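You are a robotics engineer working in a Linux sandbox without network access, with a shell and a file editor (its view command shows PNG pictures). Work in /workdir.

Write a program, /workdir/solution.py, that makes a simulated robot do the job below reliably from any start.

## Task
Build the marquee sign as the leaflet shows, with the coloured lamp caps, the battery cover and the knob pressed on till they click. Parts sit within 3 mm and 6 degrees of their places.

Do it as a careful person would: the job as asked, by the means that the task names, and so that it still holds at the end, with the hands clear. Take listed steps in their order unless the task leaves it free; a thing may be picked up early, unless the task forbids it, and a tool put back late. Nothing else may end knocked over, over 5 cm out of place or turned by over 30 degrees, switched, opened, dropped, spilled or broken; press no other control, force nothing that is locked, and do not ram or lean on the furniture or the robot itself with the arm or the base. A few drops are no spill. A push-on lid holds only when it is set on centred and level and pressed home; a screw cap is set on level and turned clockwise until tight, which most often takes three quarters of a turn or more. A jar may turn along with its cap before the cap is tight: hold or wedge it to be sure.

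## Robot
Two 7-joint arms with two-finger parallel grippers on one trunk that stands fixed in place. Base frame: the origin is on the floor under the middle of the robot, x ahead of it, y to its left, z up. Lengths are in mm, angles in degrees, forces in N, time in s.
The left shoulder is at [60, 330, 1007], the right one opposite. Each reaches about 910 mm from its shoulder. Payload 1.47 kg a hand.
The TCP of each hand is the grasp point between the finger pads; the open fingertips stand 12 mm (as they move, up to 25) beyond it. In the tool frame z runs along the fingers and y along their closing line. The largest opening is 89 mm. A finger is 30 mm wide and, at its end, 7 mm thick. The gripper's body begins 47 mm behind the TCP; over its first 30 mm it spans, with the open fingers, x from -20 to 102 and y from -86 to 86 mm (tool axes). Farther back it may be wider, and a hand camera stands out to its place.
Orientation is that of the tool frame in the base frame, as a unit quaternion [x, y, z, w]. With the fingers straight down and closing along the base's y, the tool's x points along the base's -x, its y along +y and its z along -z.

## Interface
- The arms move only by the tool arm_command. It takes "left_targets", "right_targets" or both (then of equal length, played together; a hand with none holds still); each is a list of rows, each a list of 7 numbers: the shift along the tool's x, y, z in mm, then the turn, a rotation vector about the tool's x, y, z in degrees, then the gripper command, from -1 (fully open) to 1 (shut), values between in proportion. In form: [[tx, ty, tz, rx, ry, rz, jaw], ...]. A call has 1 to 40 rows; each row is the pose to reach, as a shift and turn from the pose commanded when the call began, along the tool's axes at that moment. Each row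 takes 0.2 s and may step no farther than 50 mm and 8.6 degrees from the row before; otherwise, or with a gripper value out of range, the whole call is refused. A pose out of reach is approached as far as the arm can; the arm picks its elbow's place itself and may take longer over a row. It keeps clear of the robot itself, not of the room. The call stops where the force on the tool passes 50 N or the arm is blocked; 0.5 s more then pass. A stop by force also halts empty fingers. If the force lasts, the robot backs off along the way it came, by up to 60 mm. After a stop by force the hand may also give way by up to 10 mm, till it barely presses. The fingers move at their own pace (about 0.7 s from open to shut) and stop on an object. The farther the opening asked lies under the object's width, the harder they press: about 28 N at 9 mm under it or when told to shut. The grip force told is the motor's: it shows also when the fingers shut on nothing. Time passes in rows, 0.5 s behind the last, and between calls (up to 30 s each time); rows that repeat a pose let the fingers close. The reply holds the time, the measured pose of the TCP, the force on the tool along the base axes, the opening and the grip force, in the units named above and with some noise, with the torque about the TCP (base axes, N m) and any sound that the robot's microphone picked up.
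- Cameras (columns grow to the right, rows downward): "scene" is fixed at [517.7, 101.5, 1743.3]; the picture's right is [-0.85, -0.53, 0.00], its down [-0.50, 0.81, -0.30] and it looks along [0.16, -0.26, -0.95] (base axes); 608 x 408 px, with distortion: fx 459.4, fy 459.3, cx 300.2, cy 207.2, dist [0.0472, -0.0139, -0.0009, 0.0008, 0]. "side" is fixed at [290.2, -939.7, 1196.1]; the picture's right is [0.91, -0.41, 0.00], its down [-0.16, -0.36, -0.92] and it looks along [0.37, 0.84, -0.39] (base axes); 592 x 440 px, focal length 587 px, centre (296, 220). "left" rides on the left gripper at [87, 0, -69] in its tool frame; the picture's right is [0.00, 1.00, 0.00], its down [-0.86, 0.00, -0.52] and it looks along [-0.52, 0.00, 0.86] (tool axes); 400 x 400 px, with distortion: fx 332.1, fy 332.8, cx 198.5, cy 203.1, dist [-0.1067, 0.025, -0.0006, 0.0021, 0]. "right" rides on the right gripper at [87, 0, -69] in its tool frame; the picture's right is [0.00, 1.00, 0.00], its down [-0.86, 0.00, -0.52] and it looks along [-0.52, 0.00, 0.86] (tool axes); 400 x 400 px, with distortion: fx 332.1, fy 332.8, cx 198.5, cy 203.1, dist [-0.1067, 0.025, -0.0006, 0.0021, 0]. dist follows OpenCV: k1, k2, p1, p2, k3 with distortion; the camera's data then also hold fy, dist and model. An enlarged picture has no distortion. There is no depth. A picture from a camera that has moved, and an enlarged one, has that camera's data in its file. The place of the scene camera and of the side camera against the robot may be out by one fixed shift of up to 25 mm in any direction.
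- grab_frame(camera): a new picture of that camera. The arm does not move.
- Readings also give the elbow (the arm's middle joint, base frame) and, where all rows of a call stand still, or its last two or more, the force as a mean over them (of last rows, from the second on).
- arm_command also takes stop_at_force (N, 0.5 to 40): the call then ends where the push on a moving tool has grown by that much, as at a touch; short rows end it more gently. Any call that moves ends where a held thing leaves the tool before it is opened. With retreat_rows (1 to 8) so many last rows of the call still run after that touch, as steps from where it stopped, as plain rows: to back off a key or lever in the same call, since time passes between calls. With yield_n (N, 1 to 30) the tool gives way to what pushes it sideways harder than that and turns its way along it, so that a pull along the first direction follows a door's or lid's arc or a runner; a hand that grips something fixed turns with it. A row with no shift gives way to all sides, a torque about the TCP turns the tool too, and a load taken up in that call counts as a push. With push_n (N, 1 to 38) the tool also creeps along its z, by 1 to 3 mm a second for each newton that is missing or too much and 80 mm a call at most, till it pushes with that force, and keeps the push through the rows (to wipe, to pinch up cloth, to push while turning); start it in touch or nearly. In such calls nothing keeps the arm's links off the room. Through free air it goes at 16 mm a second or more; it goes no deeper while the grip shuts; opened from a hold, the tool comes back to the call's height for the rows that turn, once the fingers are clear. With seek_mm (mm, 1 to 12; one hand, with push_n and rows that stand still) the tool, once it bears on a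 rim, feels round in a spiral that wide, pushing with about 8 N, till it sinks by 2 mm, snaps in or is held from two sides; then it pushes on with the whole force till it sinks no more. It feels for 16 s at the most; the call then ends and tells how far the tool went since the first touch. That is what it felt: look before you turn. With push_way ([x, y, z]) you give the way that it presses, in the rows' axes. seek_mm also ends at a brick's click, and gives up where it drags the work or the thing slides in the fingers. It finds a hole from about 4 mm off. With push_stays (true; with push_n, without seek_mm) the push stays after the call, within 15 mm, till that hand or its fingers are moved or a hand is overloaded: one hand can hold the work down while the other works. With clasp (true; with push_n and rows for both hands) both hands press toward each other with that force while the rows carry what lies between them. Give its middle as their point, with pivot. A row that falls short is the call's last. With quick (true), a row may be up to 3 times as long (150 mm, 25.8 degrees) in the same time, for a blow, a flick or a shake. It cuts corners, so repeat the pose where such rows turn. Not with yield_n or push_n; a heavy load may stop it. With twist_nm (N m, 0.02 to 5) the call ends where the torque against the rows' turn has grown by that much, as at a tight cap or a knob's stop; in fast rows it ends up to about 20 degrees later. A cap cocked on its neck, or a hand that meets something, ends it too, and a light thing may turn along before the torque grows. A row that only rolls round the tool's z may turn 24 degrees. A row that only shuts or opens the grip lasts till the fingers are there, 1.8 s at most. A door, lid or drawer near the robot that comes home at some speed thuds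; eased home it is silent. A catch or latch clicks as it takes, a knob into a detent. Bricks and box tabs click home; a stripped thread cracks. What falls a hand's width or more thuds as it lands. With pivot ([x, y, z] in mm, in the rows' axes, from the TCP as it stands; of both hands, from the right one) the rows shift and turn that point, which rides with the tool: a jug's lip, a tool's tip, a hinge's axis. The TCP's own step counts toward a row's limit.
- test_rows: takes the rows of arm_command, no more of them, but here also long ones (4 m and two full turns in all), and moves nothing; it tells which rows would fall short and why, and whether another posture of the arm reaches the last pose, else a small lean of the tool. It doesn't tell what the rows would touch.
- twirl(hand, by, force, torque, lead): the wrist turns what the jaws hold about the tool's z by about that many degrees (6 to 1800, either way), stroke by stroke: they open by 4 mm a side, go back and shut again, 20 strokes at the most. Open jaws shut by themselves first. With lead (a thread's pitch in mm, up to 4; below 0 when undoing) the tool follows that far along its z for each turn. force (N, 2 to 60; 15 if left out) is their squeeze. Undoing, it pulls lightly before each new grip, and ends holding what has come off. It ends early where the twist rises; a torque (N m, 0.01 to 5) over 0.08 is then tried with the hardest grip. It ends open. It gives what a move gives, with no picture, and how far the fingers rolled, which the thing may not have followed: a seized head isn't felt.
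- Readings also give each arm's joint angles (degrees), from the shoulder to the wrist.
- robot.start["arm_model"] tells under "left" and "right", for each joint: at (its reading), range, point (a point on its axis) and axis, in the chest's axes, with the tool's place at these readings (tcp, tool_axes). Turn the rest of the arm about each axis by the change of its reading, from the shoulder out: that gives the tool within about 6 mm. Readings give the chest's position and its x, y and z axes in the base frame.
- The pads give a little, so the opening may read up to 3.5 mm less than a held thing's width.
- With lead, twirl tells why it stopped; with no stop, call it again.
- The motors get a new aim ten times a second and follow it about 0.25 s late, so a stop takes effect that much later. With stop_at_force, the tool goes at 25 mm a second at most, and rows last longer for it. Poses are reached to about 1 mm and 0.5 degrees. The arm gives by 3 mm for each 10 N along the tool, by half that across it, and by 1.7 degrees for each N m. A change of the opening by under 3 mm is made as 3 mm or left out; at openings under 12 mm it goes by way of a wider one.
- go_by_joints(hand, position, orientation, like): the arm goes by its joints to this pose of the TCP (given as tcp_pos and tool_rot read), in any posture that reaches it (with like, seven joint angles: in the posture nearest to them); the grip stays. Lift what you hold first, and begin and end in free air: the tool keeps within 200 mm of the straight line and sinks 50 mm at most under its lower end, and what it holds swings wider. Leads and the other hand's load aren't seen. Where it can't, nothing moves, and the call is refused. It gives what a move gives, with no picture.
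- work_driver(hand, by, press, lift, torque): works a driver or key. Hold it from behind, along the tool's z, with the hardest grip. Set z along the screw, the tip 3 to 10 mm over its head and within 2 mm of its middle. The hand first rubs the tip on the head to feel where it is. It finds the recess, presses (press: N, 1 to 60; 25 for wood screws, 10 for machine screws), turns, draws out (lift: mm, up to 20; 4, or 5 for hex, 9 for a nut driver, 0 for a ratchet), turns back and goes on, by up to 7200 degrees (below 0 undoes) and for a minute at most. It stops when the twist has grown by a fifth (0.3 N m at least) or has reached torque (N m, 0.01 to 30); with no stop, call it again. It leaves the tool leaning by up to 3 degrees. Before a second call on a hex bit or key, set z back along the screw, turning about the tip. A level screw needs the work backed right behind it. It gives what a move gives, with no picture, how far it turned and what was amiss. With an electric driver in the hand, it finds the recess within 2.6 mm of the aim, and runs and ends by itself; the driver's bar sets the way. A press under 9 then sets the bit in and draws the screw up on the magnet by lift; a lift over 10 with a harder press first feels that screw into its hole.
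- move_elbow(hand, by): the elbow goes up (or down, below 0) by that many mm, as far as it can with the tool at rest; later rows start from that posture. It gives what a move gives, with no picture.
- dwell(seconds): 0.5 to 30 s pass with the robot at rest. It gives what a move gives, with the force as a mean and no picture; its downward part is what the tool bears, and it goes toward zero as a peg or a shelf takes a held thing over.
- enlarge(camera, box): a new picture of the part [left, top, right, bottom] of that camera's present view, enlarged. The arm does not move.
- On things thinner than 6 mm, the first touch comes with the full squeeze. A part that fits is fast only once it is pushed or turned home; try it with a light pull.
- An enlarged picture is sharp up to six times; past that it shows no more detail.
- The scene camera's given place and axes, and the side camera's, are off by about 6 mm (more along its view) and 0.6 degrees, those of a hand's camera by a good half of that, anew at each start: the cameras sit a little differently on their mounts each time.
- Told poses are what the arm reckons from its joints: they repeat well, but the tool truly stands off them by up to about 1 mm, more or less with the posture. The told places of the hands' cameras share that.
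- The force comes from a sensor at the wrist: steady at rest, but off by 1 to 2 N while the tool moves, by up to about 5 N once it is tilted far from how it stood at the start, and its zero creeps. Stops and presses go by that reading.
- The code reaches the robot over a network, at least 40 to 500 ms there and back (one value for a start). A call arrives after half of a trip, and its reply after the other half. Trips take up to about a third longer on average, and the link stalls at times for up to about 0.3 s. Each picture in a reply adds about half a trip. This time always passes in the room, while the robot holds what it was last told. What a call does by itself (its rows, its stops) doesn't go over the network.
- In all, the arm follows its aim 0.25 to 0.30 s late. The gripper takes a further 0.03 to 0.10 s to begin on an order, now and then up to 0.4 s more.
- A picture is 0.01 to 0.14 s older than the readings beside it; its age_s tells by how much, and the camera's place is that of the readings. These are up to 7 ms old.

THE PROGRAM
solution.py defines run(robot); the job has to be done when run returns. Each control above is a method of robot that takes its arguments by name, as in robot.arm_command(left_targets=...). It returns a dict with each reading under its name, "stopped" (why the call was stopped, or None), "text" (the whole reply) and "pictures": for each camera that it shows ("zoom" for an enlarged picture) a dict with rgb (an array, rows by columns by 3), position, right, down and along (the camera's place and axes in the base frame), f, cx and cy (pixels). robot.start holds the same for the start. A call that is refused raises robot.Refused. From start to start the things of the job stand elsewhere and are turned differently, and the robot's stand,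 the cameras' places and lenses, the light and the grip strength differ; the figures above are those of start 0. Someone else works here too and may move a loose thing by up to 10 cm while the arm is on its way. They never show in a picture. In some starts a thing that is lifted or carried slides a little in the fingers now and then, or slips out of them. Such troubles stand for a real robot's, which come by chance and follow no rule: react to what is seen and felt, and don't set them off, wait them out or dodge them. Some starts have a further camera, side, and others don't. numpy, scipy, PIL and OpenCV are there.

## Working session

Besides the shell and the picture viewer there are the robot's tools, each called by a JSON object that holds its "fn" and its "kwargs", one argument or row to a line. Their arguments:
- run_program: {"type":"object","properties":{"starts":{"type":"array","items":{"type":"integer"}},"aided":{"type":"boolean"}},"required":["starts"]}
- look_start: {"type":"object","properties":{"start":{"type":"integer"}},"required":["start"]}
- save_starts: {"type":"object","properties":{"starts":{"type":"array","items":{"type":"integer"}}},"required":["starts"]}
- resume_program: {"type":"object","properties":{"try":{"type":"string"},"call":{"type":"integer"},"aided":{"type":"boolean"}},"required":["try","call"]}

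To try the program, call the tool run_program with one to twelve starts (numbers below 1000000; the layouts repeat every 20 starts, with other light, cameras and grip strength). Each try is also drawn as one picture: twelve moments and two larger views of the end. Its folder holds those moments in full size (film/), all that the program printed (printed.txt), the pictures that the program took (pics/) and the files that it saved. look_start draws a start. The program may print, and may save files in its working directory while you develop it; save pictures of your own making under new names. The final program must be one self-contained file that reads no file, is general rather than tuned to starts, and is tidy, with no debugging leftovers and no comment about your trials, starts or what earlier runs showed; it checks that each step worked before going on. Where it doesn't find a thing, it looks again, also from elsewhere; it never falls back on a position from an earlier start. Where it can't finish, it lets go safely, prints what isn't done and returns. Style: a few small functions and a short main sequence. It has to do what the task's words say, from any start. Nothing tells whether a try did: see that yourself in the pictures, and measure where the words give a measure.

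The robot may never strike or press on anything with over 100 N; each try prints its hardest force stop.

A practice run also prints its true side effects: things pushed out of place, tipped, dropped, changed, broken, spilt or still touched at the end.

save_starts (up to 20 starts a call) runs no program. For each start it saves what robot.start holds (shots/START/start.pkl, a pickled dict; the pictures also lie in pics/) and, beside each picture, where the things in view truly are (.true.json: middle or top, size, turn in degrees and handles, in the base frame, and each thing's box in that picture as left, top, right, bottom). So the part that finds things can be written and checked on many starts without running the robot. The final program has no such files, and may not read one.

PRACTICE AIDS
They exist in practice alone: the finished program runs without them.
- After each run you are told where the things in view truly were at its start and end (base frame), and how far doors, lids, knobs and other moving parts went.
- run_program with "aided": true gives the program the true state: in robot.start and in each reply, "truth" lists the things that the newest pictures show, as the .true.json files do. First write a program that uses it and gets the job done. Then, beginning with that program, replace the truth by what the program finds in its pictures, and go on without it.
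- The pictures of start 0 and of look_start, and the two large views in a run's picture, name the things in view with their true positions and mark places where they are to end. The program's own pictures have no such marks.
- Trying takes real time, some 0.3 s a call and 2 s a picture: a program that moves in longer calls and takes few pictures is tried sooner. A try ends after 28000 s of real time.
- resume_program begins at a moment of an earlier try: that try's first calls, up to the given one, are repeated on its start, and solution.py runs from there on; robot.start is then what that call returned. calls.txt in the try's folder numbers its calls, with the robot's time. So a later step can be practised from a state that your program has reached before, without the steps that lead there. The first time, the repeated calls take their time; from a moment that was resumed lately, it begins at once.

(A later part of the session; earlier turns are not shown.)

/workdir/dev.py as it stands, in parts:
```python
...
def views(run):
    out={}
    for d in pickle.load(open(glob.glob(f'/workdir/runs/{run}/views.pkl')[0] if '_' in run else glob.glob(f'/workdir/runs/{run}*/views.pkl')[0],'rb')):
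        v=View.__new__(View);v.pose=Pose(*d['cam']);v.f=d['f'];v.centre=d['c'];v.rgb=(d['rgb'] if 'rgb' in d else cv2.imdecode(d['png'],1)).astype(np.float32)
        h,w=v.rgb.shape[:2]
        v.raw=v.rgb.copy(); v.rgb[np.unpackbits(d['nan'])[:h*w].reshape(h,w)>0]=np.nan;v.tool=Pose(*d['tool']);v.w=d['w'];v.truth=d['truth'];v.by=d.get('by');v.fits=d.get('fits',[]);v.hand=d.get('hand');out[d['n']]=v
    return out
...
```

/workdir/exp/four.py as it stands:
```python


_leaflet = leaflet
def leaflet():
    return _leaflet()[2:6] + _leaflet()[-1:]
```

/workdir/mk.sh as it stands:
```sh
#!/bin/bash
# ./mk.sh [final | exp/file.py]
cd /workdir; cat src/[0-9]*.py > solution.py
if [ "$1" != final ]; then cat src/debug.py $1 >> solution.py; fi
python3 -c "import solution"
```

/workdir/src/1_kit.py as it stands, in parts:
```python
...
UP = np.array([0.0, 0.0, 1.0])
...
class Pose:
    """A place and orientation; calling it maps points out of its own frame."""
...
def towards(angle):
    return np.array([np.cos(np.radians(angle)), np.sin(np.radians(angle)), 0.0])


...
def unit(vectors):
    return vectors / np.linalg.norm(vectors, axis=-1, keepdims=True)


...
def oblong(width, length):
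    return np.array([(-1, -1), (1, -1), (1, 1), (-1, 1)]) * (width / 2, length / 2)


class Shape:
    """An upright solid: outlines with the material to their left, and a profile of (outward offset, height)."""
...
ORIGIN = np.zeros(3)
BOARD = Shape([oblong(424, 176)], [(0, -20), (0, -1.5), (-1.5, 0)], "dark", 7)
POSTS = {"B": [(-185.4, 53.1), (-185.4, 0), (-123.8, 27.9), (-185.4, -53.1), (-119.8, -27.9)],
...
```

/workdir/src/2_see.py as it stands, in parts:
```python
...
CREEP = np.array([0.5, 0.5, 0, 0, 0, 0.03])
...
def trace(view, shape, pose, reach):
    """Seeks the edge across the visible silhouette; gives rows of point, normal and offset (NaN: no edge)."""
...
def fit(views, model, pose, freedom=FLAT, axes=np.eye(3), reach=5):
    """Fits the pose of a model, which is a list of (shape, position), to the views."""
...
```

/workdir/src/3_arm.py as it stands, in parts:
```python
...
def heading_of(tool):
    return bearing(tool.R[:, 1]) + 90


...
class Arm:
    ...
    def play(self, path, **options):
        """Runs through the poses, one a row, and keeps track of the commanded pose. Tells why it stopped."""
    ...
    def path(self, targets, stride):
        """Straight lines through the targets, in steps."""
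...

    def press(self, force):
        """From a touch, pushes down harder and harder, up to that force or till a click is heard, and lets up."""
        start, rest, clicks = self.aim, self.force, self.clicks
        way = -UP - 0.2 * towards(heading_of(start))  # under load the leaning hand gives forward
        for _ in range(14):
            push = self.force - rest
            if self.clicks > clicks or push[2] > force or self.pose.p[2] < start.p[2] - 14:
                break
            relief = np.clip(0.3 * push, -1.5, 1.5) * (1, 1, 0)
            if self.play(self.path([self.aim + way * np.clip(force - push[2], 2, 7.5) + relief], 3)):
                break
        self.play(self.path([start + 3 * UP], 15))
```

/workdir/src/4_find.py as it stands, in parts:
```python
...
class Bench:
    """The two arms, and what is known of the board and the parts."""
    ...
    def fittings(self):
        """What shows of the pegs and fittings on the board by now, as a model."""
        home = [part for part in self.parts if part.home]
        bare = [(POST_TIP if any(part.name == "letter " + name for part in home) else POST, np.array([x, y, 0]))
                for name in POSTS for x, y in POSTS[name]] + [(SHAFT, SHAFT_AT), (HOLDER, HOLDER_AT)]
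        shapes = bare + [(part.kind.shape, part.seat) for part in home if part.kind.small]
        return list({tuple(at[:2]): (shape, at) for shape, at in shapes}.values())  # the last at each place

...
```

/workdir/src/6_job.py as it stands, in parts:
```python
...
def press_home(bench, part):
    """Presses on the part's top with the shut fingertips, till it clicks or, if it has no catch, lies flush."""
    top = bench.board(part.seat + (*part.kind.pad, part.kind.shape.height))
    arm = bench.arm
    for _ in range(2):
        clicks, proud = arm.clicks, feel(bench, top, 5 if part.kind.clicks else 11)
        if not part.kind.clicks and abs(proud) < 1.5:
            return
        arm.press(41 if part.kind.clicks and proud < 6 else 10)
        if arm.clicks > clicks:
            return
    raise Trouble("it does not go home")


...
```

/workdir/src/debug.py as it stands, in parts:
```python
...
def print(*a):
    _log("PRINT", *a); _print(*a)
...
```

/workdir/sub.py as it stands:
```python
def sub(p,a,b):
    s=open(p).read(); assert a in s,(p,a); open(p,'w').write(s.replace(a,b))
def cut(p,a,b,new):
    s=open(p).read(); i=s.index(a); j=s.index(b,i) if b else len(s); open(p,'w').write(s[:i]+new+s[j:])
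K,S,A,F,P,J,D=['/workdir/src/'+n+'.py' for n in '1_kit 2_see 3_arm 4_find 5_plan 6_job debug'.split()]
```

```bash
cd /workdir && for s in 7 13; do grep -v "survey\|locate\|righted\|plan\|picked\|fit pick\|FOUND" runs/016_start$s/log.txt | cut -c1-150; done
```

```text
[4 10s]    fit find_board board [762.7, -176.4, 769.5] yaw -90.2 tilt 0.0 ag 0.96 ev 342 d [0.2, 1.1, -3.4] 
[4 10s] board [762.7, -176.4, 769.5] yaw -90.2 tilt 0.0
[8 21s]    touch feel [757.8, -225.7, 795.4] above aim 11.0 [-1.2, 0.3, 0.7] 0.0
[8 21s]    feel -3.0
[17 34s] calib right 3.0 [2.42, -0.41, 2.71, -0.01, 0.24, -0.01] [762.7, -176.4, 769.5] yaw -90.2 tilt 0.0
[26 57s]    touch feel [752.8, -24.5, 792.7] above aim 8.3 [-0.3, -0.2, 0.5] 0.0
[26 57s]    feel -5.7
[35 70s] calib left 5.7 [-1.86, 2.08, -2.53, -0.14, -0.01, 0.0] [762.7, -176.4, 769.5] yaw -90.2 tilt 0.0
[50 97s]    fit align letter B [727.9, -71.0, 821.4] yaw -90.3 tilt 0.3 ag 0.98 ev 92 d [0.6, 0.5, 0.4] [('letter b', 728.0, -75.0, 824.0, -90.0, 0)]
[50 97s]    fit align board [763.0, -176.6, 769.5] yaw -90.3 tilt 0.0 ag 0.97 ev 106 d [0.3, -0.3, 0.0] 
[54 107s]    touch set_down [728.3, 8.9, 803.0] above aim 4.8 [0.3, 0.7, -0.2] 24.1
[55 109s]    released [728.8, 8.1, 802.8] h -0 l 31 [48.0, 54.0, -27.0, 82.0, 8.0, 20.0, 30.0]
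[60 118s]    touch feel [763.8, -24.3, 814.3] above aim 14.9 [0.0, 0.1, 0.4] 0.0
[60 118s]    feel -0.1
[60 118s] DONE letter B
[74 141s]    fit align yellow cap [784.7, 22.0, 823.4] yaw -0.2 tilt 0.4 ag 0.83 ev 32 d [0.9, 0.1, 0.0] [('yellow lam', 784.0, 19.0, 830.0, -84.0, 1)
[74 141s]    fit align board [761.8, -176.9, 769.5] yaw -90.3 tilt 0.0 ag 0.85 ev 76 d [-1.2, -0.2, 0.0] 
[77 147s]    touch set_down [814.6, 9.0, 824.2] above aim 11.2 [0.3, 0.1, 0.6] 23.5
[80 154s]    touch set_down [814.9, 9.9, 818.7] above aim 5.7 [2.2, 1.2, 1.2] 23.5
[81 155s]    released [813.7, 7.9, 818.3] h -24 l 31 [25.0, 67.0, -3.0, 51.0, 6.0, 32.0, -3.0]
[85 162s]    touch feel [816.1, 8.2, 839.8] above aim 10.0 [-0.1, 0.1, 0.9] 0.0
[85 162s]    feel 1.0
[86 164s]    press aim [814.3, 8.9, 832.3] at [816.1, 8.2, 839.6] F [-0.4, 0.5, 6.1] lean 31.4
[87 166s]    press aim [812.8, 9.6, 824.8] at [816.0, 8.3, 839.4] F [-0.9, 0.4, 12.4] lean 32.0
[88 167s]    heard snap [-1.4, 1.5, 16.9]
[88 167s]    press aim [811.2, 10.3, 817.3] at [815.9, 8.3, 838.3] F [-1.4, 1.5, 16.9] lean 32.3
[89 169s]    press aim [815.7, 8.3, 842.8] at [815.5, 8.6, 842.8] F [-0.4, -0.3, -0.3] lean 30.9
[89 169s] DONE yellow cap 1
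[103 192s]    fit align yellow cap [729.4, 19.9, 824.0] yaw -0.2 tilt 0.2 ag 0.85 ev 34 d [0.7, 0.2, 0.0] [('yellow lam', 729.0, 17.0, 831.0, -81.0, 0
[103 192s]    fit align board [761.9, -177.2, 769.5] yaw -90.3 tilt 0.0 ag 0.87 ev 136 d [0.1, -0.3, 0.0] 
[106 198s]    touch set_down [761.5, 8.8, 824.0] above aim 11.2 [0.6, 0.3, 0.1] 23.5
[109 205s]    touch set_down [762.0, 9.4, 818.2] above aim 5.4 [1.9, 1.6, 0.5] 23.5
[110 206s]    released [761.7, 7.8, 818.3] h -21 l 31 [29.0, 54.0, -6.0, 75.0, 3.0, 20.0, 4.0]
[114 214s]    touch feel [763.8, 8.2, 839.9] above aim 10.1 [0.0, 0.0, 0.8] 0.0
[114 214s]    feel 1.1
[115 215s]    press aim [761.8, 8.8, 832.4] at [763.5, 8.2, 839.7] F [-0.4, 0.6, 6.5] lean 31.8
[116 217s]    press aim [760.3, 9.6, 824.9] at [763.5, 8.3, 839.4] F [-1.0, 0.5, 13.4] lean 32.4
[117 218s]    press aim [758.7, 10.4, 817.4] at [763.7, 8.0, 839.2] F [-0.4, 0.2, 19.2] lean 33.1
[118 220s]    heard snap [-2.8, 1.6, 25.3]
[118 220s]    press aim [757.2, 11.1, 809.9] at [763.9, 8.4, 838.1] F [-2.8, 1.6, 25.3] lean 33.4
[119 222s]    press aim [763.2, 8.1, 842.9] at [763.4, 8.3, 842.4] F [-0.1, -0.1, 0.1] lean 31.3
[119 222s] DONE yellow cap 2
[133 245s]    fit align yellow cap [759.5, -36.9, 824.0] yaw 29.5 tilt 0.1 ag 0.92 ev 40 d [0.5, 0.3, 0.0] [('yellow lam', 759.0, -40.0, 831.0, -80.0,
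[133 245s]    fit align board [762.2, -176.5, 769.5] yaw -90.3 tilt 0.0 ag 0.84 ev 151 d [0.3, 0.6, 0.0] 
[136 251s]    touch set_down [789.7, -52.0, 822.8] above aim 10.6 [0.0, 0.4, 0.1] 24.1
[139 258s]    touch set_down [790.0, -51.8, 817.4] above aim 5.2 [0.0, 1.0, 0.7] 24.1
[140 260s]    released [789.1, -52.5, 817.4] h -28 l 31 [28.0, 68.0, -0.0, 49.0, 1.0, 32.0, -1.0]
[144 267s]    touch feel [791.5, -53.3, 839.9] above aim 10.1 [-0.2, 0.1, 0.9] 0.0
[144 267s]    feel 1.1
[145 268s]    press aim [789.8, -52.5, 832.4] at [791.3, -53.2, 839.7] F [-0.5, 0.3, 6.5] lean 31.6
[146 270s]    press aim [788.3, -51.7, 824.9] at [791.4, -53.1, 839.5] F [-1.4, 0.3, 12.1] lean 32.2
[147 272s]    press aim [786.7, -50.9, 817.4] at [791.3, -53.0, 839.2] F [-1.7, 0.8, 17.7] lean 32.7
[148 273s]    press aim [784.9, -50.0, 809.9] at [791.3, -53.1, 838.8] F [-0.2, -0.1, 22.6] lean 33.3
[149 275s]    heard snap [-1.6, 1.0, 1.8]
[149 275s]    STOPPED stopped in row 3 (left hand): the arm was blocked; the commanded pose is now the measured one [790.2, -56.9, 833.0]
[149 275s]    press aim [790.6, -52.7, 838.7] at [790.6, -52.7, 838.7] F [-1.6, 1.0, 1.8] lean 33.7
[150 276s]    press aim [791.1, -53.2, 842.9] at [791.6, -52.8, 841.6] F [-0.4, -0.3, 0.2] lean 30.9
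[150 276s] DONE yellow cap 3
[188 342s]    fit align knob [676.8, -342.0, 824.9] yaw 9.9 tilt 0.1 ag 0.58 ev 16 d [1.6, 0.0, 0.0] []
[188 342s]    fit align board [763.8, -176.6, 769.5] yaw -90.3 tilt 0.0 ag 0.94 ev 141 d [1.6, -0.0, 0.0] 
[191 349s]    touch set_down [710.4, -339.3, 805.4] above aim 5.7 [-1.2, 0.6, 0.4] 27.7
[192 350s]    released [709.5, -339.5, 805.5] h 4 l 31 [-9.0, 34.0, 8.0, 113.0, -1.0, 2.0, -7.0]
[196 357s]    touch feel [713.5, -339.3, 822.6] above aim 10.8 [-1.2, 0.9, 0.1] 0.0
[196 357s]    feel 1.8
[197 359s]    press aim [711.7, -339.1, 815.1] at [713.5, -338.9, 822.4] F [-2.4, 0.5, 8.4] lean 31.7
[198 361s]    press aim [709.8, -339.2, 807.6] at [713.5, -339.1, 822.3] F [-4.7, 0.6, 16.7] lean 32.0
[199 362s]    press aim [707.3, -339.3, 800.1] at [713.2, -339.1, 822.1] F [-4.7, 0.3, 23.7] lean 32.8
[200 364s]    heard snap [-5.9, 0.6, 31.3]
[200 364s]    press aim [704.7, -339.4, 792.6] at [712.6, -339.4, 821.1] F [-5.9, 0.6, 31.3] lean 33.2
[201 365s]    press aim [713.2, -339.2, 825.6] at [713.2, -339.1, 825.7] F [-1.0, 0.8, -0.6] lean 31.0
[201 365s] DONE knob
[205 373s] PRINT The sign is built.
[205 373s] wall 942 from 16:21:28 cpu 12 views 43
[4 9s]    fit find_board board [760.7, -183.6, 763.7] yaw -90.1 tilt 0.0 ag 0.97 ev 350 d [0.3, 1.0, -3.8] 
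[4 9s] board [760.7, -183.6, 763.7] yaw -90.1 tilt 0.0
[9 20s]    touch feel [756.2, -233.3, 792.1] above aim 13.5 [-0.2, -1.0, 2.6] 0.0
[9 20s]    feel -0.5
[18 32s] calib right 0.5 [-0.73, -1.74, -0.06, 0.17, -0.36, 0.0] [760.7, -183.6, 763.7] yaw -90.1 tilt 0.0
[27 53s]    touch feel [750.7, -31.9, 792.5] above aim 13.9 [-1.3, 0.6, 2.2] 0.0
[27 53s]    feel -0.1
[36 65s] calib left 0.1 [1.95, 5.64, -3.6, 0.21, -0.52, 0.0] [760.7, -183.6, 763.7] yaw -90.1 tilt 0.0
[51 90s]    fit align letter B [725.4, -78.5, 813.3] yaw -90.4 tilt 4.1 ag 0.99 ev 108 d [1.7, 0.3, -2.5] [('letter b', 727.0, -75.0, 822.0, -91.0, 4)
[51 90s]    fit align board [761.2, -183.5, 763.7] yaw -90.0 tilt 0.0 ag 0.96 ev 104 d [0.6, 0.1, -0.0] 
[54 96s]    touch set_down [723.6, 1.9, 814.1] above aim 21.0 [0.2, -0.2, 0.8] 24.2
[57 102s]    touch set_down [722.8, 2.1, 814.1] above aim 21.0 [0.8, -0.1, 0.8] 24.2
[60 108s]    touch set_down [723.8, 1.5, 813.9] above aim 20.8 [1.3, 0.3, 1.4] 24.2
[63 115s]    touch set_down [722.7, 2.1, 797.6] above aim 4.5 [0.6, 0.6, 0.9] 24.2
[64 117s]    released [722.7, 2.1, 797.5] h 0 l 35 [51.0, 53.0, -29.0, 88.0, 7.0, 14.0, 32.0]
[68 125s]    touch feel [761.6, -31.5, 808.5] above aim 14.9 [0.4, -0.3, 0.5] 0.0
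[68 125s]    feel -0.1
[68 125s] DONE letter B
[82 146s]    fit align yellow cap [782.7, 15.3, 817.5] yaw 10.1 tilt 0.1 ag 0.81 ev 30 d [2.4, -0.8, 0.0] [('yellow lam', 784.0, 19.0, 830.0, -84.0, 0
[82 146s]    fit align board [759.4, -183.8, 763.7] yaw -89.9 tilt 0.0 ag 0.86 ev 80 d [-1.8, -0.3, 0.0] 
[87 154s]    touch set_down [808.9, 2.9, 818.3] above aim 11.8 [1.0, 0.4, 0.8] 24.2
[90 160s]    touch set_down [809.4, 3.9, 817.2] above aim 10.7 [3.1, 0.3, 1.9] 24.2
[93 166s]    touch set_down [808.5, 4.0, 811.9] above aim 5.4 [0.1, 1.5, 0.6] 24.2
[94 168s]    released [808.1, 2.9, 811.8] h -25 l 31 [24.0, 64.0, -2.0, 55.0, 4.0, 30.0, -4.0]
[98 174s]    touch feel [812.9, 1.5, 834.2] above aim 10.2 [0.1, -0.1, 1.6] 0.0
[98 174s]    feel 1.2
[99 176s]    press aim [811.0, 2.0, 826.7] at [812.5, 1.6, 833.8] F [1.1, 0.1, 7.1] lean 31.6
[100 177s]    press aim [809.9, 2.6, 819.2] at [812.6, 1.5, 833.4] F [-1.6, 1.2, 13.7] lean 32.1
[101 179s]    press aim [808.0, 3.6, 811.7] at [812.5, 1.8, 833.2] F [-0.8, 0.3, 19.2] lean 32.7
[102 180s]    heard snap [0.9, 0.2, 23.2]
[102 180s]    press aim [806.4, 4.3, 804.2] at [813.3, 1.0, 832.6] F [0.9, 0.2, 23.2] lean 33.3
[103 181s]    press aim [812.3, 1.4, 837.2] at [812.2, 1.0, 836.2] F [0.0, 0.1, 0.3] lean 31.0
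[103 181s] DONE yellow cap 1
[117 203s]    fit align yellow cap [726.7, 14.7, 817.8] yaw 20.3 tilt 0.2 ag 0.83 ev 32 d [1.8, -0.4, 0.0] [('yellow lam', 728.0, 18.0, 830.0, -82.0, 
[117 203s]    fit align board [758.5, -183.1, 763.7] yaw -89.7 tilt 0.0 ag 0.80 ev 115 d [-1.0, 0.7, 0.0] 
[120 208s]    touch set_down [755.7, 3.4, 816.7] above aim 9.9 [3.1, -1.1, -0.3] 23.8
[123 214s]    touch set_down [755.1, 3.4, 812.1] above aim 5.3 [0.8, 0.2, 1.9] 23.8
[124 216s]    released [754.5, 3.6, 812.1] h -22 l 31 [28.0, 52.0, -4.0, 78.0, 2.0, 19.0, 3.0]
[128 222s]    touch feel [757.6, 2.2, 834.1] above aim 10.1 [0.1, -0.1, 1.6] 0.0
[128 222s]    feel 1.1
[129 224s]    press aim [756.3, 2.9, 826.6] at [757.3, 2.1, 833.7] F [-0.1, 0.2, 7.1] lean 31.6
[130 225s]    press aim [754.9, 3.7, 819.1] at [757.9, 2.0, 833.5] F [-1.6, 0.3, 14.3] lean 32.1
[131 227s]    heard snap [-1.4, 1.2, 20.0]
[131 227s]    press aim [753.0, 4.4, 811.6] at [757.5, 2.6, 832.5] F [-1.4, 1.2, 20.0] lean 32.7
[132 228s]    press aim [757.6, 2.3, 837.1] at [757.5, 2.5, 836.9] F [0.2, -0.1, 0.4] lean 31.1
[132 228s] DONE yellow cap 2
[146 249s]    fit align yellow cap [754.3, -42.8, 817.0] yaw 10.2 tilt 0.3 ag 0.98 ev 46 d [1.8, -0.7, 0.0] [('yellow lam', 756.0, -39.0, 830.0, -79.0
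[146 249s]    fit align board [758.2, -183.0, 763.7] yaw -89.5 tilt 0.0 ag 0.73 ev 103 d [-0.3, 0.1, 0.0] 
[149 255s]    touch set_down [783.2, -57.6, 817.7] above aim 11.0 [1.6, -0.5, 1.4] 24.2
[152 261s]    touch set_down [783.1, -57.4, 812.1] above aim 5.4 [4.0, -0.8, 1.8] 24.2
[153 263s]    released [781.7, -58.1, 811.6] h -28 l 31 [28.0, 65.0, 0.0, 53.0, -0.0, 30.0, 0.0]
[157 269s]    touch feel [785.4, -58.9, 834.1] above aim 10.1 [0.2, -0.5, 1.7] 0.0
[157 269s]    feel 1.1
[158 271s]    press aim [783.6, -58.2, 826.6] at [785.0, -58.9, 833.7] F [0.3, 0.3, 7.6] lean 31.7
[159 272s]    press aim [782.3, -57.3, 819.1] at [785.2, -58.9, 833.3] F [-0.3, -0.1, 13.2] lean 32.2
[160 274s]    heard snap [0.0, 0.5, 18.0]
[160 274s]    press aim [780.8, -56.4, 811.6] at [785.1, -58.4, 832.4] F [0.0, 0.5, 18.0] lean 32.6
[161 275s]    press aim [784.9, -58.9, 837.1] at [784.8, -59.6, 836.6] F [0.3, -0.4, 0.8] lean 31.1
[161 275s] DONE yellow cap 3
[203 340s]    fit align knob [674.3, -347.6, 817.0] yaw 40.6 tilt 0.7 ag 0.59 ev 18 d [1.0, -0.2, 0.0] []
[203 340s]    fit align board [758.5, -182.5, 763.7] yaw -89.5 tilt 0.0 ag 0.85 ev 116 d [0.3, 0.5, 0.0] 
[209 350s]    touch set_down [708.2, -346.0, 799.9] above aim 5.0 [1.1, -1.6, 2.2] 27.7
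[210 352s]    released [707.9, -345.7, 799.4] h 2 l 31 [-5.0, 34.0, 4.0, 113.0, 1.0, 2.0, -6.0]
[214 358s]    touch feel [710.2, -346.4, 816.9] above aim 10.9 [0.8, -1.3, 2.4] 0.0
[214 358s]    feel 1.9
[215 360s]    press aim [708.5, -346.0, 809.4] at [710.2, -346.5, 816.8] F [-0.3, -1.8, 9.7] lean 31.6
[216 361s]    heard snap [-4.1, -1.4, 18.2]
[216 361s]    press aim [706.7, -346.2, 801.9] at [709.6, -347.0, 815.6] F [-4.1, -1.4, 18.2] lean 32.2
[217 362s]    press aim [710.0, -346.1, 819.9] at [710.0, -345.6, 820.0] F [0.7, -1.0, 1.2] lean 31.2
[217 362s] DONE knob
[221 369s] PRINT The sign is built.
[221 369s] wall 1009 from 16:21:31 cpu 13 views 45
```

```bash
cd /workdir && cat > t14.py <<'EOF'
import pickle,glob,sys
for r in sorted(sum((glob.glob(f'runs/{a}_*') for a in sys.argv[1:]),[])):
    last=None;out=[]
    for d in pickle.load(open(r+'/views.pkl','rb')):
        t=[t for t in d['truth'] if 'board' in t['name']]
        if t:
            c=(*t[0]['centre'][:2],t[0]['yaw'])
            if c!=last: out.append(f"{d['n']}:{c[0]-763:.0f},{c[1]+180:.0f},{c[2]+90:.0f}")
            last=c
    print(r[5:],' '.join(out))
EOF
python3 t14.py 012 015 016
```

```text
012_start10 4:0,0,0 243:-1,0,0 326:0,0,0 360:-1,0,0 420:0,0,0
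012_start4 4:0,0,0 576:-1,0,0
012_start6 4:0,0,0 629:1,0,0
012_start7 4:0,0,0
012_start8 4:0,0,0
012_start9 4:0,0,0 74:0,-1,0
015_start11 4:0,0,0
015_start12 4:0,0,0 600:-1,0,0
015_start13 4:0,0,0 159:-1,0,0 193:-2,0,0 301:-3,0,1 694:-4,0,1
015_start14 4:0,0,0
015_start15 4:0,0,0
015_start16 4:0,0,0 649:1,0,0
015_start7 4:0,0,0 153:0,-1,0 302:-1,-1,0
015_start8 4:0,0,0
016_start13 4:0,0,0 71:-1,0,0 106:-2,0,1 135:-3,0,1
016_start7 4:0,0,0
```

```bash
cd /workdir && cat > t15.py <<'EOF'
from dev import *
class R: start=pickle.load(open('shots/0/start.pkl','rb'))
res={}
for r in sorted(glob.glob(f'runs/{sys.argv[1]}_*')):
    b=Bench(R);P=b.parts
    i=0;V=views(r[5:]);k=0;out=[]
    b0=Pose(*pickle.load(open(r+'/states.pkl','rb'))[0]['board'])
    for l in open(r+'/log.txt'):
        if 'fit align' in l: n=int(l[1:].split()[0]);k=0
        k+='touch set_down' in l
        if ' DONE ' in l:
            v=V[n]; bp=Pose(*v.fits[1][1:3])
            g=fit([v],b.fittings(),bp,CREEP)
            e=trace(v,BOARD,g.pose,3); e=e[np.isfinite(e[:,6])]
            top=e[:,2]>bp.p[2]-10
            res.setdefault(P[i].name,[]).append([g.evidence,g.agreement,*(g.pose(P[i].seat)-bp(P[i].seat))[:2],*(g.pose(P[i].seat)-b0(P[i].seat))[:2],np.median(e[top,6]) if top.any() else np.nan,np.median(e[~top,6]) if (~top).any() else np.nan,k])
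            P[i].home=True;i+=1
import warnings; warnings.simplefilter('ignore')
for k,a in res.items(): a=np.array(a); print(f'{k:14}',np.nanmean(a,0),'min',a[:,:2].min(0),'sd',a[:,4:6].std(0))
EOF
python3 t15.py 015
```

```text
letter R       [75.38  0.98  0.17  0.01  0.17  0.41 -0.62   nan  1.12] min [72.    0.95] sd [0.2 0.3]
letter A       [76.12  0.93 -0.03  0.02  0.06  0.25 -1.86   nan  2.  ] min [69.    0.89] sd [0.2  0.28]
letter B       [ 0.    0.    0.    0.    0.18 -1.04  0.02   nan  2.43] min [0. 0.] sd [0.14 0.3 ]
yellow cap 1   [69.29  0.98  0.03  0.08 -0.48 -0.65  0.69   nan  1.57] min [64.    0.94] sd [0.37 0.27]
yellow cap 2   [114.14   0.94  -0.11   0.15  -0.4   -0.57  -0.58    nan   1.71] min [102.     0.89] sd [0.93 0.39]
yellow cap 3   [152.57   0.96   0.05   0.11  -0.8   -0.32  -0.63    nan   1.57] min [145.     0.94] sd [0.87 0.4 ]
yellow cap 4   [165.14   0.95  -0.1    0.24  -0.66  -0.22  -1.01    nan   1.71] min [157.     0.92] sd [1.42 0.4 ]
yellow cap 5   [233.57   0.97   0.01   0.11  -0.6   -0.42  -0.74    nan   1.29] min [197.     0.95] sd [1.86 0.36]
green cap 1    [117.     0.96   0.15   0.06  -0.41  -0.22   0.09    nan   1.43] min [105.     0.94] sd [1.56 0.69]
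green cap 2    [208.14   0.94   0.03   0.02  -0.38  -0.06  -0.61    nan   1.14] min [194.    0.9] sd [1.53 0.24]
green cap 3    [285.29   0.97   0.01   0.01  -0.31  -0.26  -0.87    nan   1.14] min [262.     0.95] sd [1.82 0.38]
green cap 4    [229.14   0.96  -0.04   0.04  -0.32  -0.19  -0.55    nan   1.  ] min [210.     0.94] sd [1.35 0.55]
blue cap 1     [125.71   0.96   0.15   0.06  -0.36  -0.06  -0.31    nan   1.14] min [105.    0.9] sd [0.98 0.62]
blue cap 2     [137.     0.85   0.15   0.05  -0.49  -0.03  -0.63    nan   1.43] min [120.     0.83] sd [0.63 0.53]
blue cap 3     [222.57   0.96  -0.06   0.03  -0.43  -0.21  -0.72    nan   1.14] min [193.     0.92] sd [0.96 0.47]
blue cap 4     [208.71   0.92  -0.04   0.    -0.36  -0.05  -0.63    nan   1.  ] min [186.     0.89] sd [0.67 0.66]
battery pack   [83.43  0.92  0.16 -0.19 -0.36  0.15 -0.93   nan  2.29] min [70.   0.9] sd [0.52 0.78]
battery cover  [49.29  0.84  0.28 -0.21 -0.4   0.17 -0.79   nan  2.71] min [42.    0.78] sd [0.55 0.7 ]
knob           [153.86   1.     0.    -0.1   -0.65   0.39  -1.06    nan   1.71] min [142.     0.98] sd [0.64 0.74]
```

```bash
cd /workdir && grep -n "push_n\|push_way" -r src_v1 runs/00*/solution.py | head; cat > t16.py <<'EOF'
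import sys,glob,re
for f in sorted(sum((glob.glob(f'runs/{a}*/log.txt') for a in sys.argv[1:]),[]),key=lambda f:int(f.split('start')[1].split('/')[0])):
    out=[];cur=''
    for l in open(f):
        m=re.match(r'\[(\d+) (\d+)s\] *(.*)',l)
        if not m: continue
        n,s=int(m[1]),m[3]
        if s.startswith('feel'): n0=n
        if s.startswith('heard snap'): cur=f"{n-n0}:{eval(s[s.index('['):])[2]:.0f}"
        if 'STOPPED' in s and ('blocked' in s or 'limit' in s): cur+='!'
        if s.startswith('DONE') and cur: out.append(s[5]+cur); cur=''
    print(f[5:-8].ljust(12),' '.join(out))
EOF
python3 t16.py 011 012 013 015
```

```text
runs/007_start0/solution.py:35:        r=robot.arm_command(right_targets=[[0,0,0,0,0,0,1]]*8,push_n=f,push_way=way);print(f,end=" ");show(a,r,"")
011_start1   b2:13 k3:24
011_start2   
012_start4   y3:17 y2:13 y3:17 y4:27 y3:19 g5:4! g3:23 g3:24 g3:24 b3:21 b3:22 b3:24 b3:25 b3:22 k2:18
012_start6   y5:2! y4:26 y3:18 y2:14 y3:20 g3:20 g3:23 g3:24 g2:16 b4:26 b2:15 b3:25 b4:33 b2:14 k3:24
012_start7   
013_start7   
015_start7   y3:18 y4:24 y4:24 y4:27 y4:26 g3:19 g3:22 g3:23 g4:30 b3:19 b4:26 b2:17 b3:22 b3:20 k4:2!
012_start8   
013_start8   
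015_start8   y3:16 y4:25 y4:22 y2:14 y4:29 g4:26 g4:28 g4:30 g3:23 b4:27 b4:27 b3:28 b3:25 b3:22 k3:24
012_start9   y4:24 y3:19 y4:24 y4:28 y3:19 g4:27 g3:22 g3:21 g4:30 b3:20 b3:21 b3:24 b3:24 b4:28 k3:25
012_start10  y4:22 y4:24 y3:16 y4:27 y2:11 g3:19 g3:21 g3:21 g4:30 b4:26 b2:14 b2:16 b3:24 b3:20 k3:27
013_start11  
015_start11  
013_start12  
015_start12  y3:18 y4:25 y5:2! y3:21 y2:13 g3:18 g3:20 g3:21 g3:22 b2:13 b4:27 b2:15 b2:14 b3:19 k3:23
013_start13  
015_start13  y5:3! y4:26 y3:19 y4:28 y3:23 g3:21 g2:16 g4:33 g2:18 b4:28 b2:16 b3:26 b2:18 b3:23 k2:18
013_start14  
015_start14  y5:4! y3:20 y2:12 y3:21 y4:26 g2:15 g3:21 g4:30 g2:15 b3:19 b2:13 b2:16 b3:24 b4:28 k3:24
013_start15  
015_start15  y3:18 y4:26 y3:17 y3:21 y3:23 g3:21 g3:24 g3:25 g2:17 b4:27 b3:22 b3:26 b3:27 b3:23 k3:29
013_start16  
015_start16  y3:18 y4:28 y3:18 y4:28 y3:20 g2:13 g3:21 g3:22 g3:22 b3:19 b4:27 b3:24 b3:24 b4:27 k4:32
```

```bash
cd /workdir && sed -n 15,60p runs/007_start0/solution.py | cut -c1-200; cut -c1-220 runs/007_start0/printed.txt | head -60
```

```text
    def go(s,p=None,R=None,width=None,step=40,hold=0,**kw):
        p=s.p if p is None else np.array(p,float);R=s.R if R is None else R
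        if width is not None: s.jaw=float(np.clip(1-2*width/89,-1,1))
        d=s.R.inv().apply(p-s.p);rv=(s.R.inv()*R).as_rotvec(degrees=True)
        n=int(max(np.linalg.norm(d)/step,np.linalg.norm(rv)/7,0))+1
        rows=[[float(x) for x in np.r_[d*k/n,rv*k/n,s.jaw]] for k in list(range(1,n+1))+[n]*hold]
        r=s.read(s.robot.arm_command(**{s.hand+"_targets":rows},**kw))
        if kw: print("  ",kw,np.round(s.p,1),"F",s.F,"w",s.w,(r["stopped"] or "")[:150].split("; the commanded")[0],{k:v for k,v in r.items() if not k.startswith(("left","right","chest")) and k not in
        return r
    def joints(s,p,R,like):
        r=s.read(s.robot.go_by_joints(hand=s.hand,position=[float(x) for x in p],orientation=[float(x) for x in R.as_quat()],like=like))
        print(s.hand,"joints",s.p,s.q,r["stopped"])
        return r
def show(a,r,name):
    a.read(r)
    print(a.p,a.F,a.w,[l for l in r["text"].split("\n") if not l.startswith(("left_","right_","chest"))])
def run(robot):
    a=Arm(robot,"right");a.jaw=1
    way=[float(x) for x in a.R.inv().apply([0,0,-1])]
    for f in (5,10,15,20,25,30,35,38):
        r=robot.arm_command(right_targets=[[0,0,0,0,0,0,1]]*8,push_n=f,push_way=way);print(f,end=" ");show(a,r,"")
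    a.go(width=32,hold=2);show(a,a.r,"")
    a.go(a.p+[0,0,40]);show(a,a.r,"")
    r=robot.grab_frame(camera="right");print([(t["name"],t["centre"],t["tilt"],t["foot_top_z"]) for t in r["truth"]])
5 [814.7   4.7 811.8] [0.1 0.7 4.9] 24.0 ['t: 121.5', "right joints allow a turn about the tool's z of: [180.0, -190.0]"]
10 [815.3   4.9 811.5] [-3.1 -0.2 10. ] 24.0 ['t: 123.7', "right joints allow a turn about the tool's z of: [180.0, -190.0]"]
15 [815.3   5.2 811.3] [-7.7 -2.5 15.4] 24.0 ['t: 125.8', "right joints allow a turn about the tool's z of: [180.0, -190.0]"]
20 [815.3   5.4 809.6] [-11.9  -4.3  20.2] 24.0 ['t: 128.1', "right joints allow a turn about the tool's z of: [180.0, -190.0]", 'heard: snap']
25 [815.6   5.6 809.2] [-13.5  -4.6  25. ] 24.0 ['t: 130.2', "right joints allow a turn about the tool's z of: [180.0, -190.0]"]
30 [816.    5.7 808.9] [-17.8  -6.4  30.4] 24.0 ['t: 132.4', "right joints allow a turn about the tool's z of: [180.0, -190.0]"]
35 [816.2   5.7 808.8] [-18.2  -6.1  34.8] 24.0 ['t: 134.6', "right joints allow a turn about the tool's z of: [180.0, -190.0]"]
38 [816.4   5.8 808.8] [-20.6  -7.   38. ] 24.0 ['t: 136.8', "right joints allow a turn about the tool's z of: [180.0, -190.0]"]
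[816.3   5.9 808.7] [ 0.4 -0.3 -0.3] 32.0 ['t: 139.1', "right joints allow a turn about the tool's z of: [180.0, -190.0]"]
[814.4   4.2 810.4] [ 0.  -0.3  0. ] 32.0 ['t: 140.1', "right joints allow a turn about the tool's z of: [180.0, -190.0]"]
[('walnut back board', [764.0, -180.0, 766.0], 0, [744.0, 789.0]), ('letter b', [763.0, -27.0, 772.0], 0, [764.0, 780.0]), ('letter a', [764.0, -132.0, 772.0], 0, [764.0, 780.0]), ('letter r', [764.0, -241.0, 772.0], 0, 
```

```bash
cd /workdir && cp -r src src_v2 && cat > e.py <<'EOF'
from sub import *
sub(K,'BOARD = Shape([oblong(424, 176)]','BOARD = Shape([oblong(422.6, 174.6)]')
cut(A,'    def press(self, force):',None,'''    def press(self, forces):
        """From a touch, pushes down with one force after the other till a click is heard, and lets up."""
        start, clicks = self.aim, self.clicks
        way = unit(-UP - 0.27 * towards(heading_of(start)))  # under load the leaning hand gives forward
        for force in forces:
            stopped = self.play([start] * 9, push_n=force, push_way=(way @ self.aim.R).tolist())
            self.aim = self.pose
            if stopped or self.clicks > clicks or self.pose.p[2] < start.p[2] - 8:
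                break
        self.play(self.path([start + 3 * UP], 15))


''')
sub(J,'arm.press(41 if part.kind.clicks and proud < 6 else 10)','arm.press((20, 27, 33, 38) if part.kind.clicks and proud < 6 else (10,))')
EOF
python3 e.py && ./mk.sh exp/four.py
```

```text
(no output)
```

{"fn": "run_program", "kwargs": {
  "starts": [7,13],
  "aided": true
}}

```text
start 7: the program ran to its end; ended at 709 s after 375 calls; force stops 0; side effects: none; picture: runs/017_start7/film.png
truly, at the start (base frame, mm): walnut back board middle [763.0, -180.0, 766.0], turned -90.0 degrees; letter b middle [795.0, 119.0, 752.0], turned -90.0 degrees; letter a middle [627.0, 120.0, 752.0], turned -90.0 degrees; letter r middle [795.0, -484.0, 752.0], turned -90.0 degrees; battery pack middle [660.0, -445.0, 753.0], turned -90.0 degrees; yellow lamp cap middle [571.0, 0.0, 756.0], turned -90.0 degrees; yellow lamp cap middle [571.0, -300.0, 756.0], turned -90.0 degrees; yellow lamp cap middle [627.0, -210.0, 756.0], turned -90.0 degrees; yellow lamp cap middle [571.0, -120.0, 756.0], turned -90.0 degrees; yellow lamp cap middle [627.0, -30.0, 756.0], turned -90.0 degrees; green lamp cap middle [627.0, -330.0, 756.0], turned -90.0 degrees; green lamp cap middle [571.0, -240.0, 756.0], turned -90.0 degrees; green lamp cap middle [627.0, -150.0, 756.0], turned -90.0 degrees; green lamp cap middle [571.0, -60.0, 756.0], turned -90.0 degrees; blue lamp cap middle [571.0, -360.0, 756.0], turned -90.0 degrees; blue lamp cap middle [627.0, -270.0, 756.0], turned -90.0 degrees
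truly, at the end (base frame, mm): walnut back board middle [763.0, -180.0, 766.0], turned -90.0 degrees; letter b middle [762.0, -29.0, 772.0], turned -90.0 degrees; letter a middle [627.0, 120.0, 752.0], turned -90.0 degrees; letter r middle [795.0, -484.0, 752.0], turned -90.0 degrees; battery pack middle [660.0, -445.0, 753.0], turned -90.0 degrees; yellow lamp cap middle [763.0, 6.0, 793.0], turned -80.0 degrees; yellow lamp cap middle [629.0, -34.0, 756.0], turned -29.0 degrees; yellow lamp cap middle [791.0, -56.0, 793.0], turned -79.0 degrees; yellow lamp cap middle [231.0, 34.0, 58.0], turned -91.0 degrees; yellow lamp cap middle [816.0, 6.0, 793.0], turned -84.0 degrees; green lamp cap middle [627.0, -330.0, 756.0], turned -90.0 degrees; green lamp cap middle [571.0, -240.0, 756.0], turned -90.0 degrees; green lamp cap middle [627.0, -150.0, 756.0], turned -90.0 degrees; green lamp cap middle [571.0, -60.0, 756.0], turned -90.0 degrees; blue lamp cap middle [571.0, -360.0, 756.0], turned -90.0 degrees; blue lamp cap middle [627.0, -270.0, 756.0], turned -90.0 degrees
Giving up: it is no longer where it was seen
Not fitted: yellow cap 2, knob

start 13: the program ran to its end; ended at 330 s after 192 calls; force stops 0; side effects: none; picture: runs/017_start13/film.png
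truly, at the start (base frame, mm): walnut back board middle [763.0, -180.0, 766.0], turned -90.0 degrees; letter b middle [795.0, 119.0, 752.0], turned -90.0 degrees; letter a middle [627.0, 120.0, 752.0], turned -90.0 degrees; letter r middle [795.0, -484.0, 752.0], turned -90.0 degrees; battery pack middle [660.0, -445.0, 753.0], turned -90.0 degrees; yellow lamp cap middle [571.0, 0.0, 756.0], turned -90.0 degrees; yellow lamp cap middle [571.0, -300.0, 756.0], turned -90.0 degrees; yellow lamp cap middle [627.0, -210.0, 756.0], turned -90.0 degrees; yellow lamp cap middle [571.0, -120.0, 756.0], turned -90.0 degrees; yellow lamp cap middle [627.0, -30.0, 756.0], turned -90.0 degrees; green lamp cap middle [627.0, -330.0, 756.0], turned -90.0 degrees; green lamp cap middle [571.0, -240.0, 756.0], turned -90.0 degrees; green lamp cap middle [627.0, -150.0, 756.0], turned -90.0 degrees; green lamp cap middle [571.0, -60.0, 756.0], turned -90.0 degrees; blue lamp cap middle [571.0, -360.0, 756.0], turned -90.0 degrees; blue lamp cap middle [627.0, -270.0, 756.0], turned -90.0 degrees
truly, at the end (base frame, mm): walnut back board middle [759.0, -179.0, 766.0], turned -89.0 degrees; letter b middle [757.0, -27.0, 772.0], turned -89.0 degrees; letter a middle [627.0, 120.0, 752.0], turned -90.0 degrees; letter r middle [795.0, -484.0, 752.0], turned -90.0 degrees; battery pack middle [660.0, -445.0, 753.0], turned -90.0 degrees; yellow lamp cap middle [756.0, 7.0, 793.0], turned -84.0 degrees; yellow lamp cap middle [571.0, -300.0, 756.0], turned -90.0 degrees; yellow lamp cap middle [785.0, -54.0, 793.0], turned -84.0 degrees; yellow lamp cap middle [571.0, -120.0, 756.0], turned -90.0 degrees; yellow lamp cap middle [809.0, 8.0, 793.0], turned -86.0 degrees; green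 lamp cap middle [627.0, -330.0, 756.0], turned -90.0 degrees; green lamp cap middle [571.0, -240.0, 756.0], turned -90.0 degrees; green lamp cap middle [627.0, -150.0, 756.0], turned -90.0 degrees; green lamp cap middle [571.0, -60.0, 756.0], turned -90.0 degrees; blue lamp cap middle [571.0, -360.0, 756.0], turned -90.0 degrees; blue lamp cap middle [627.0, -270.0, 756.0], turned -90.0 degrees
The sign is built.
```

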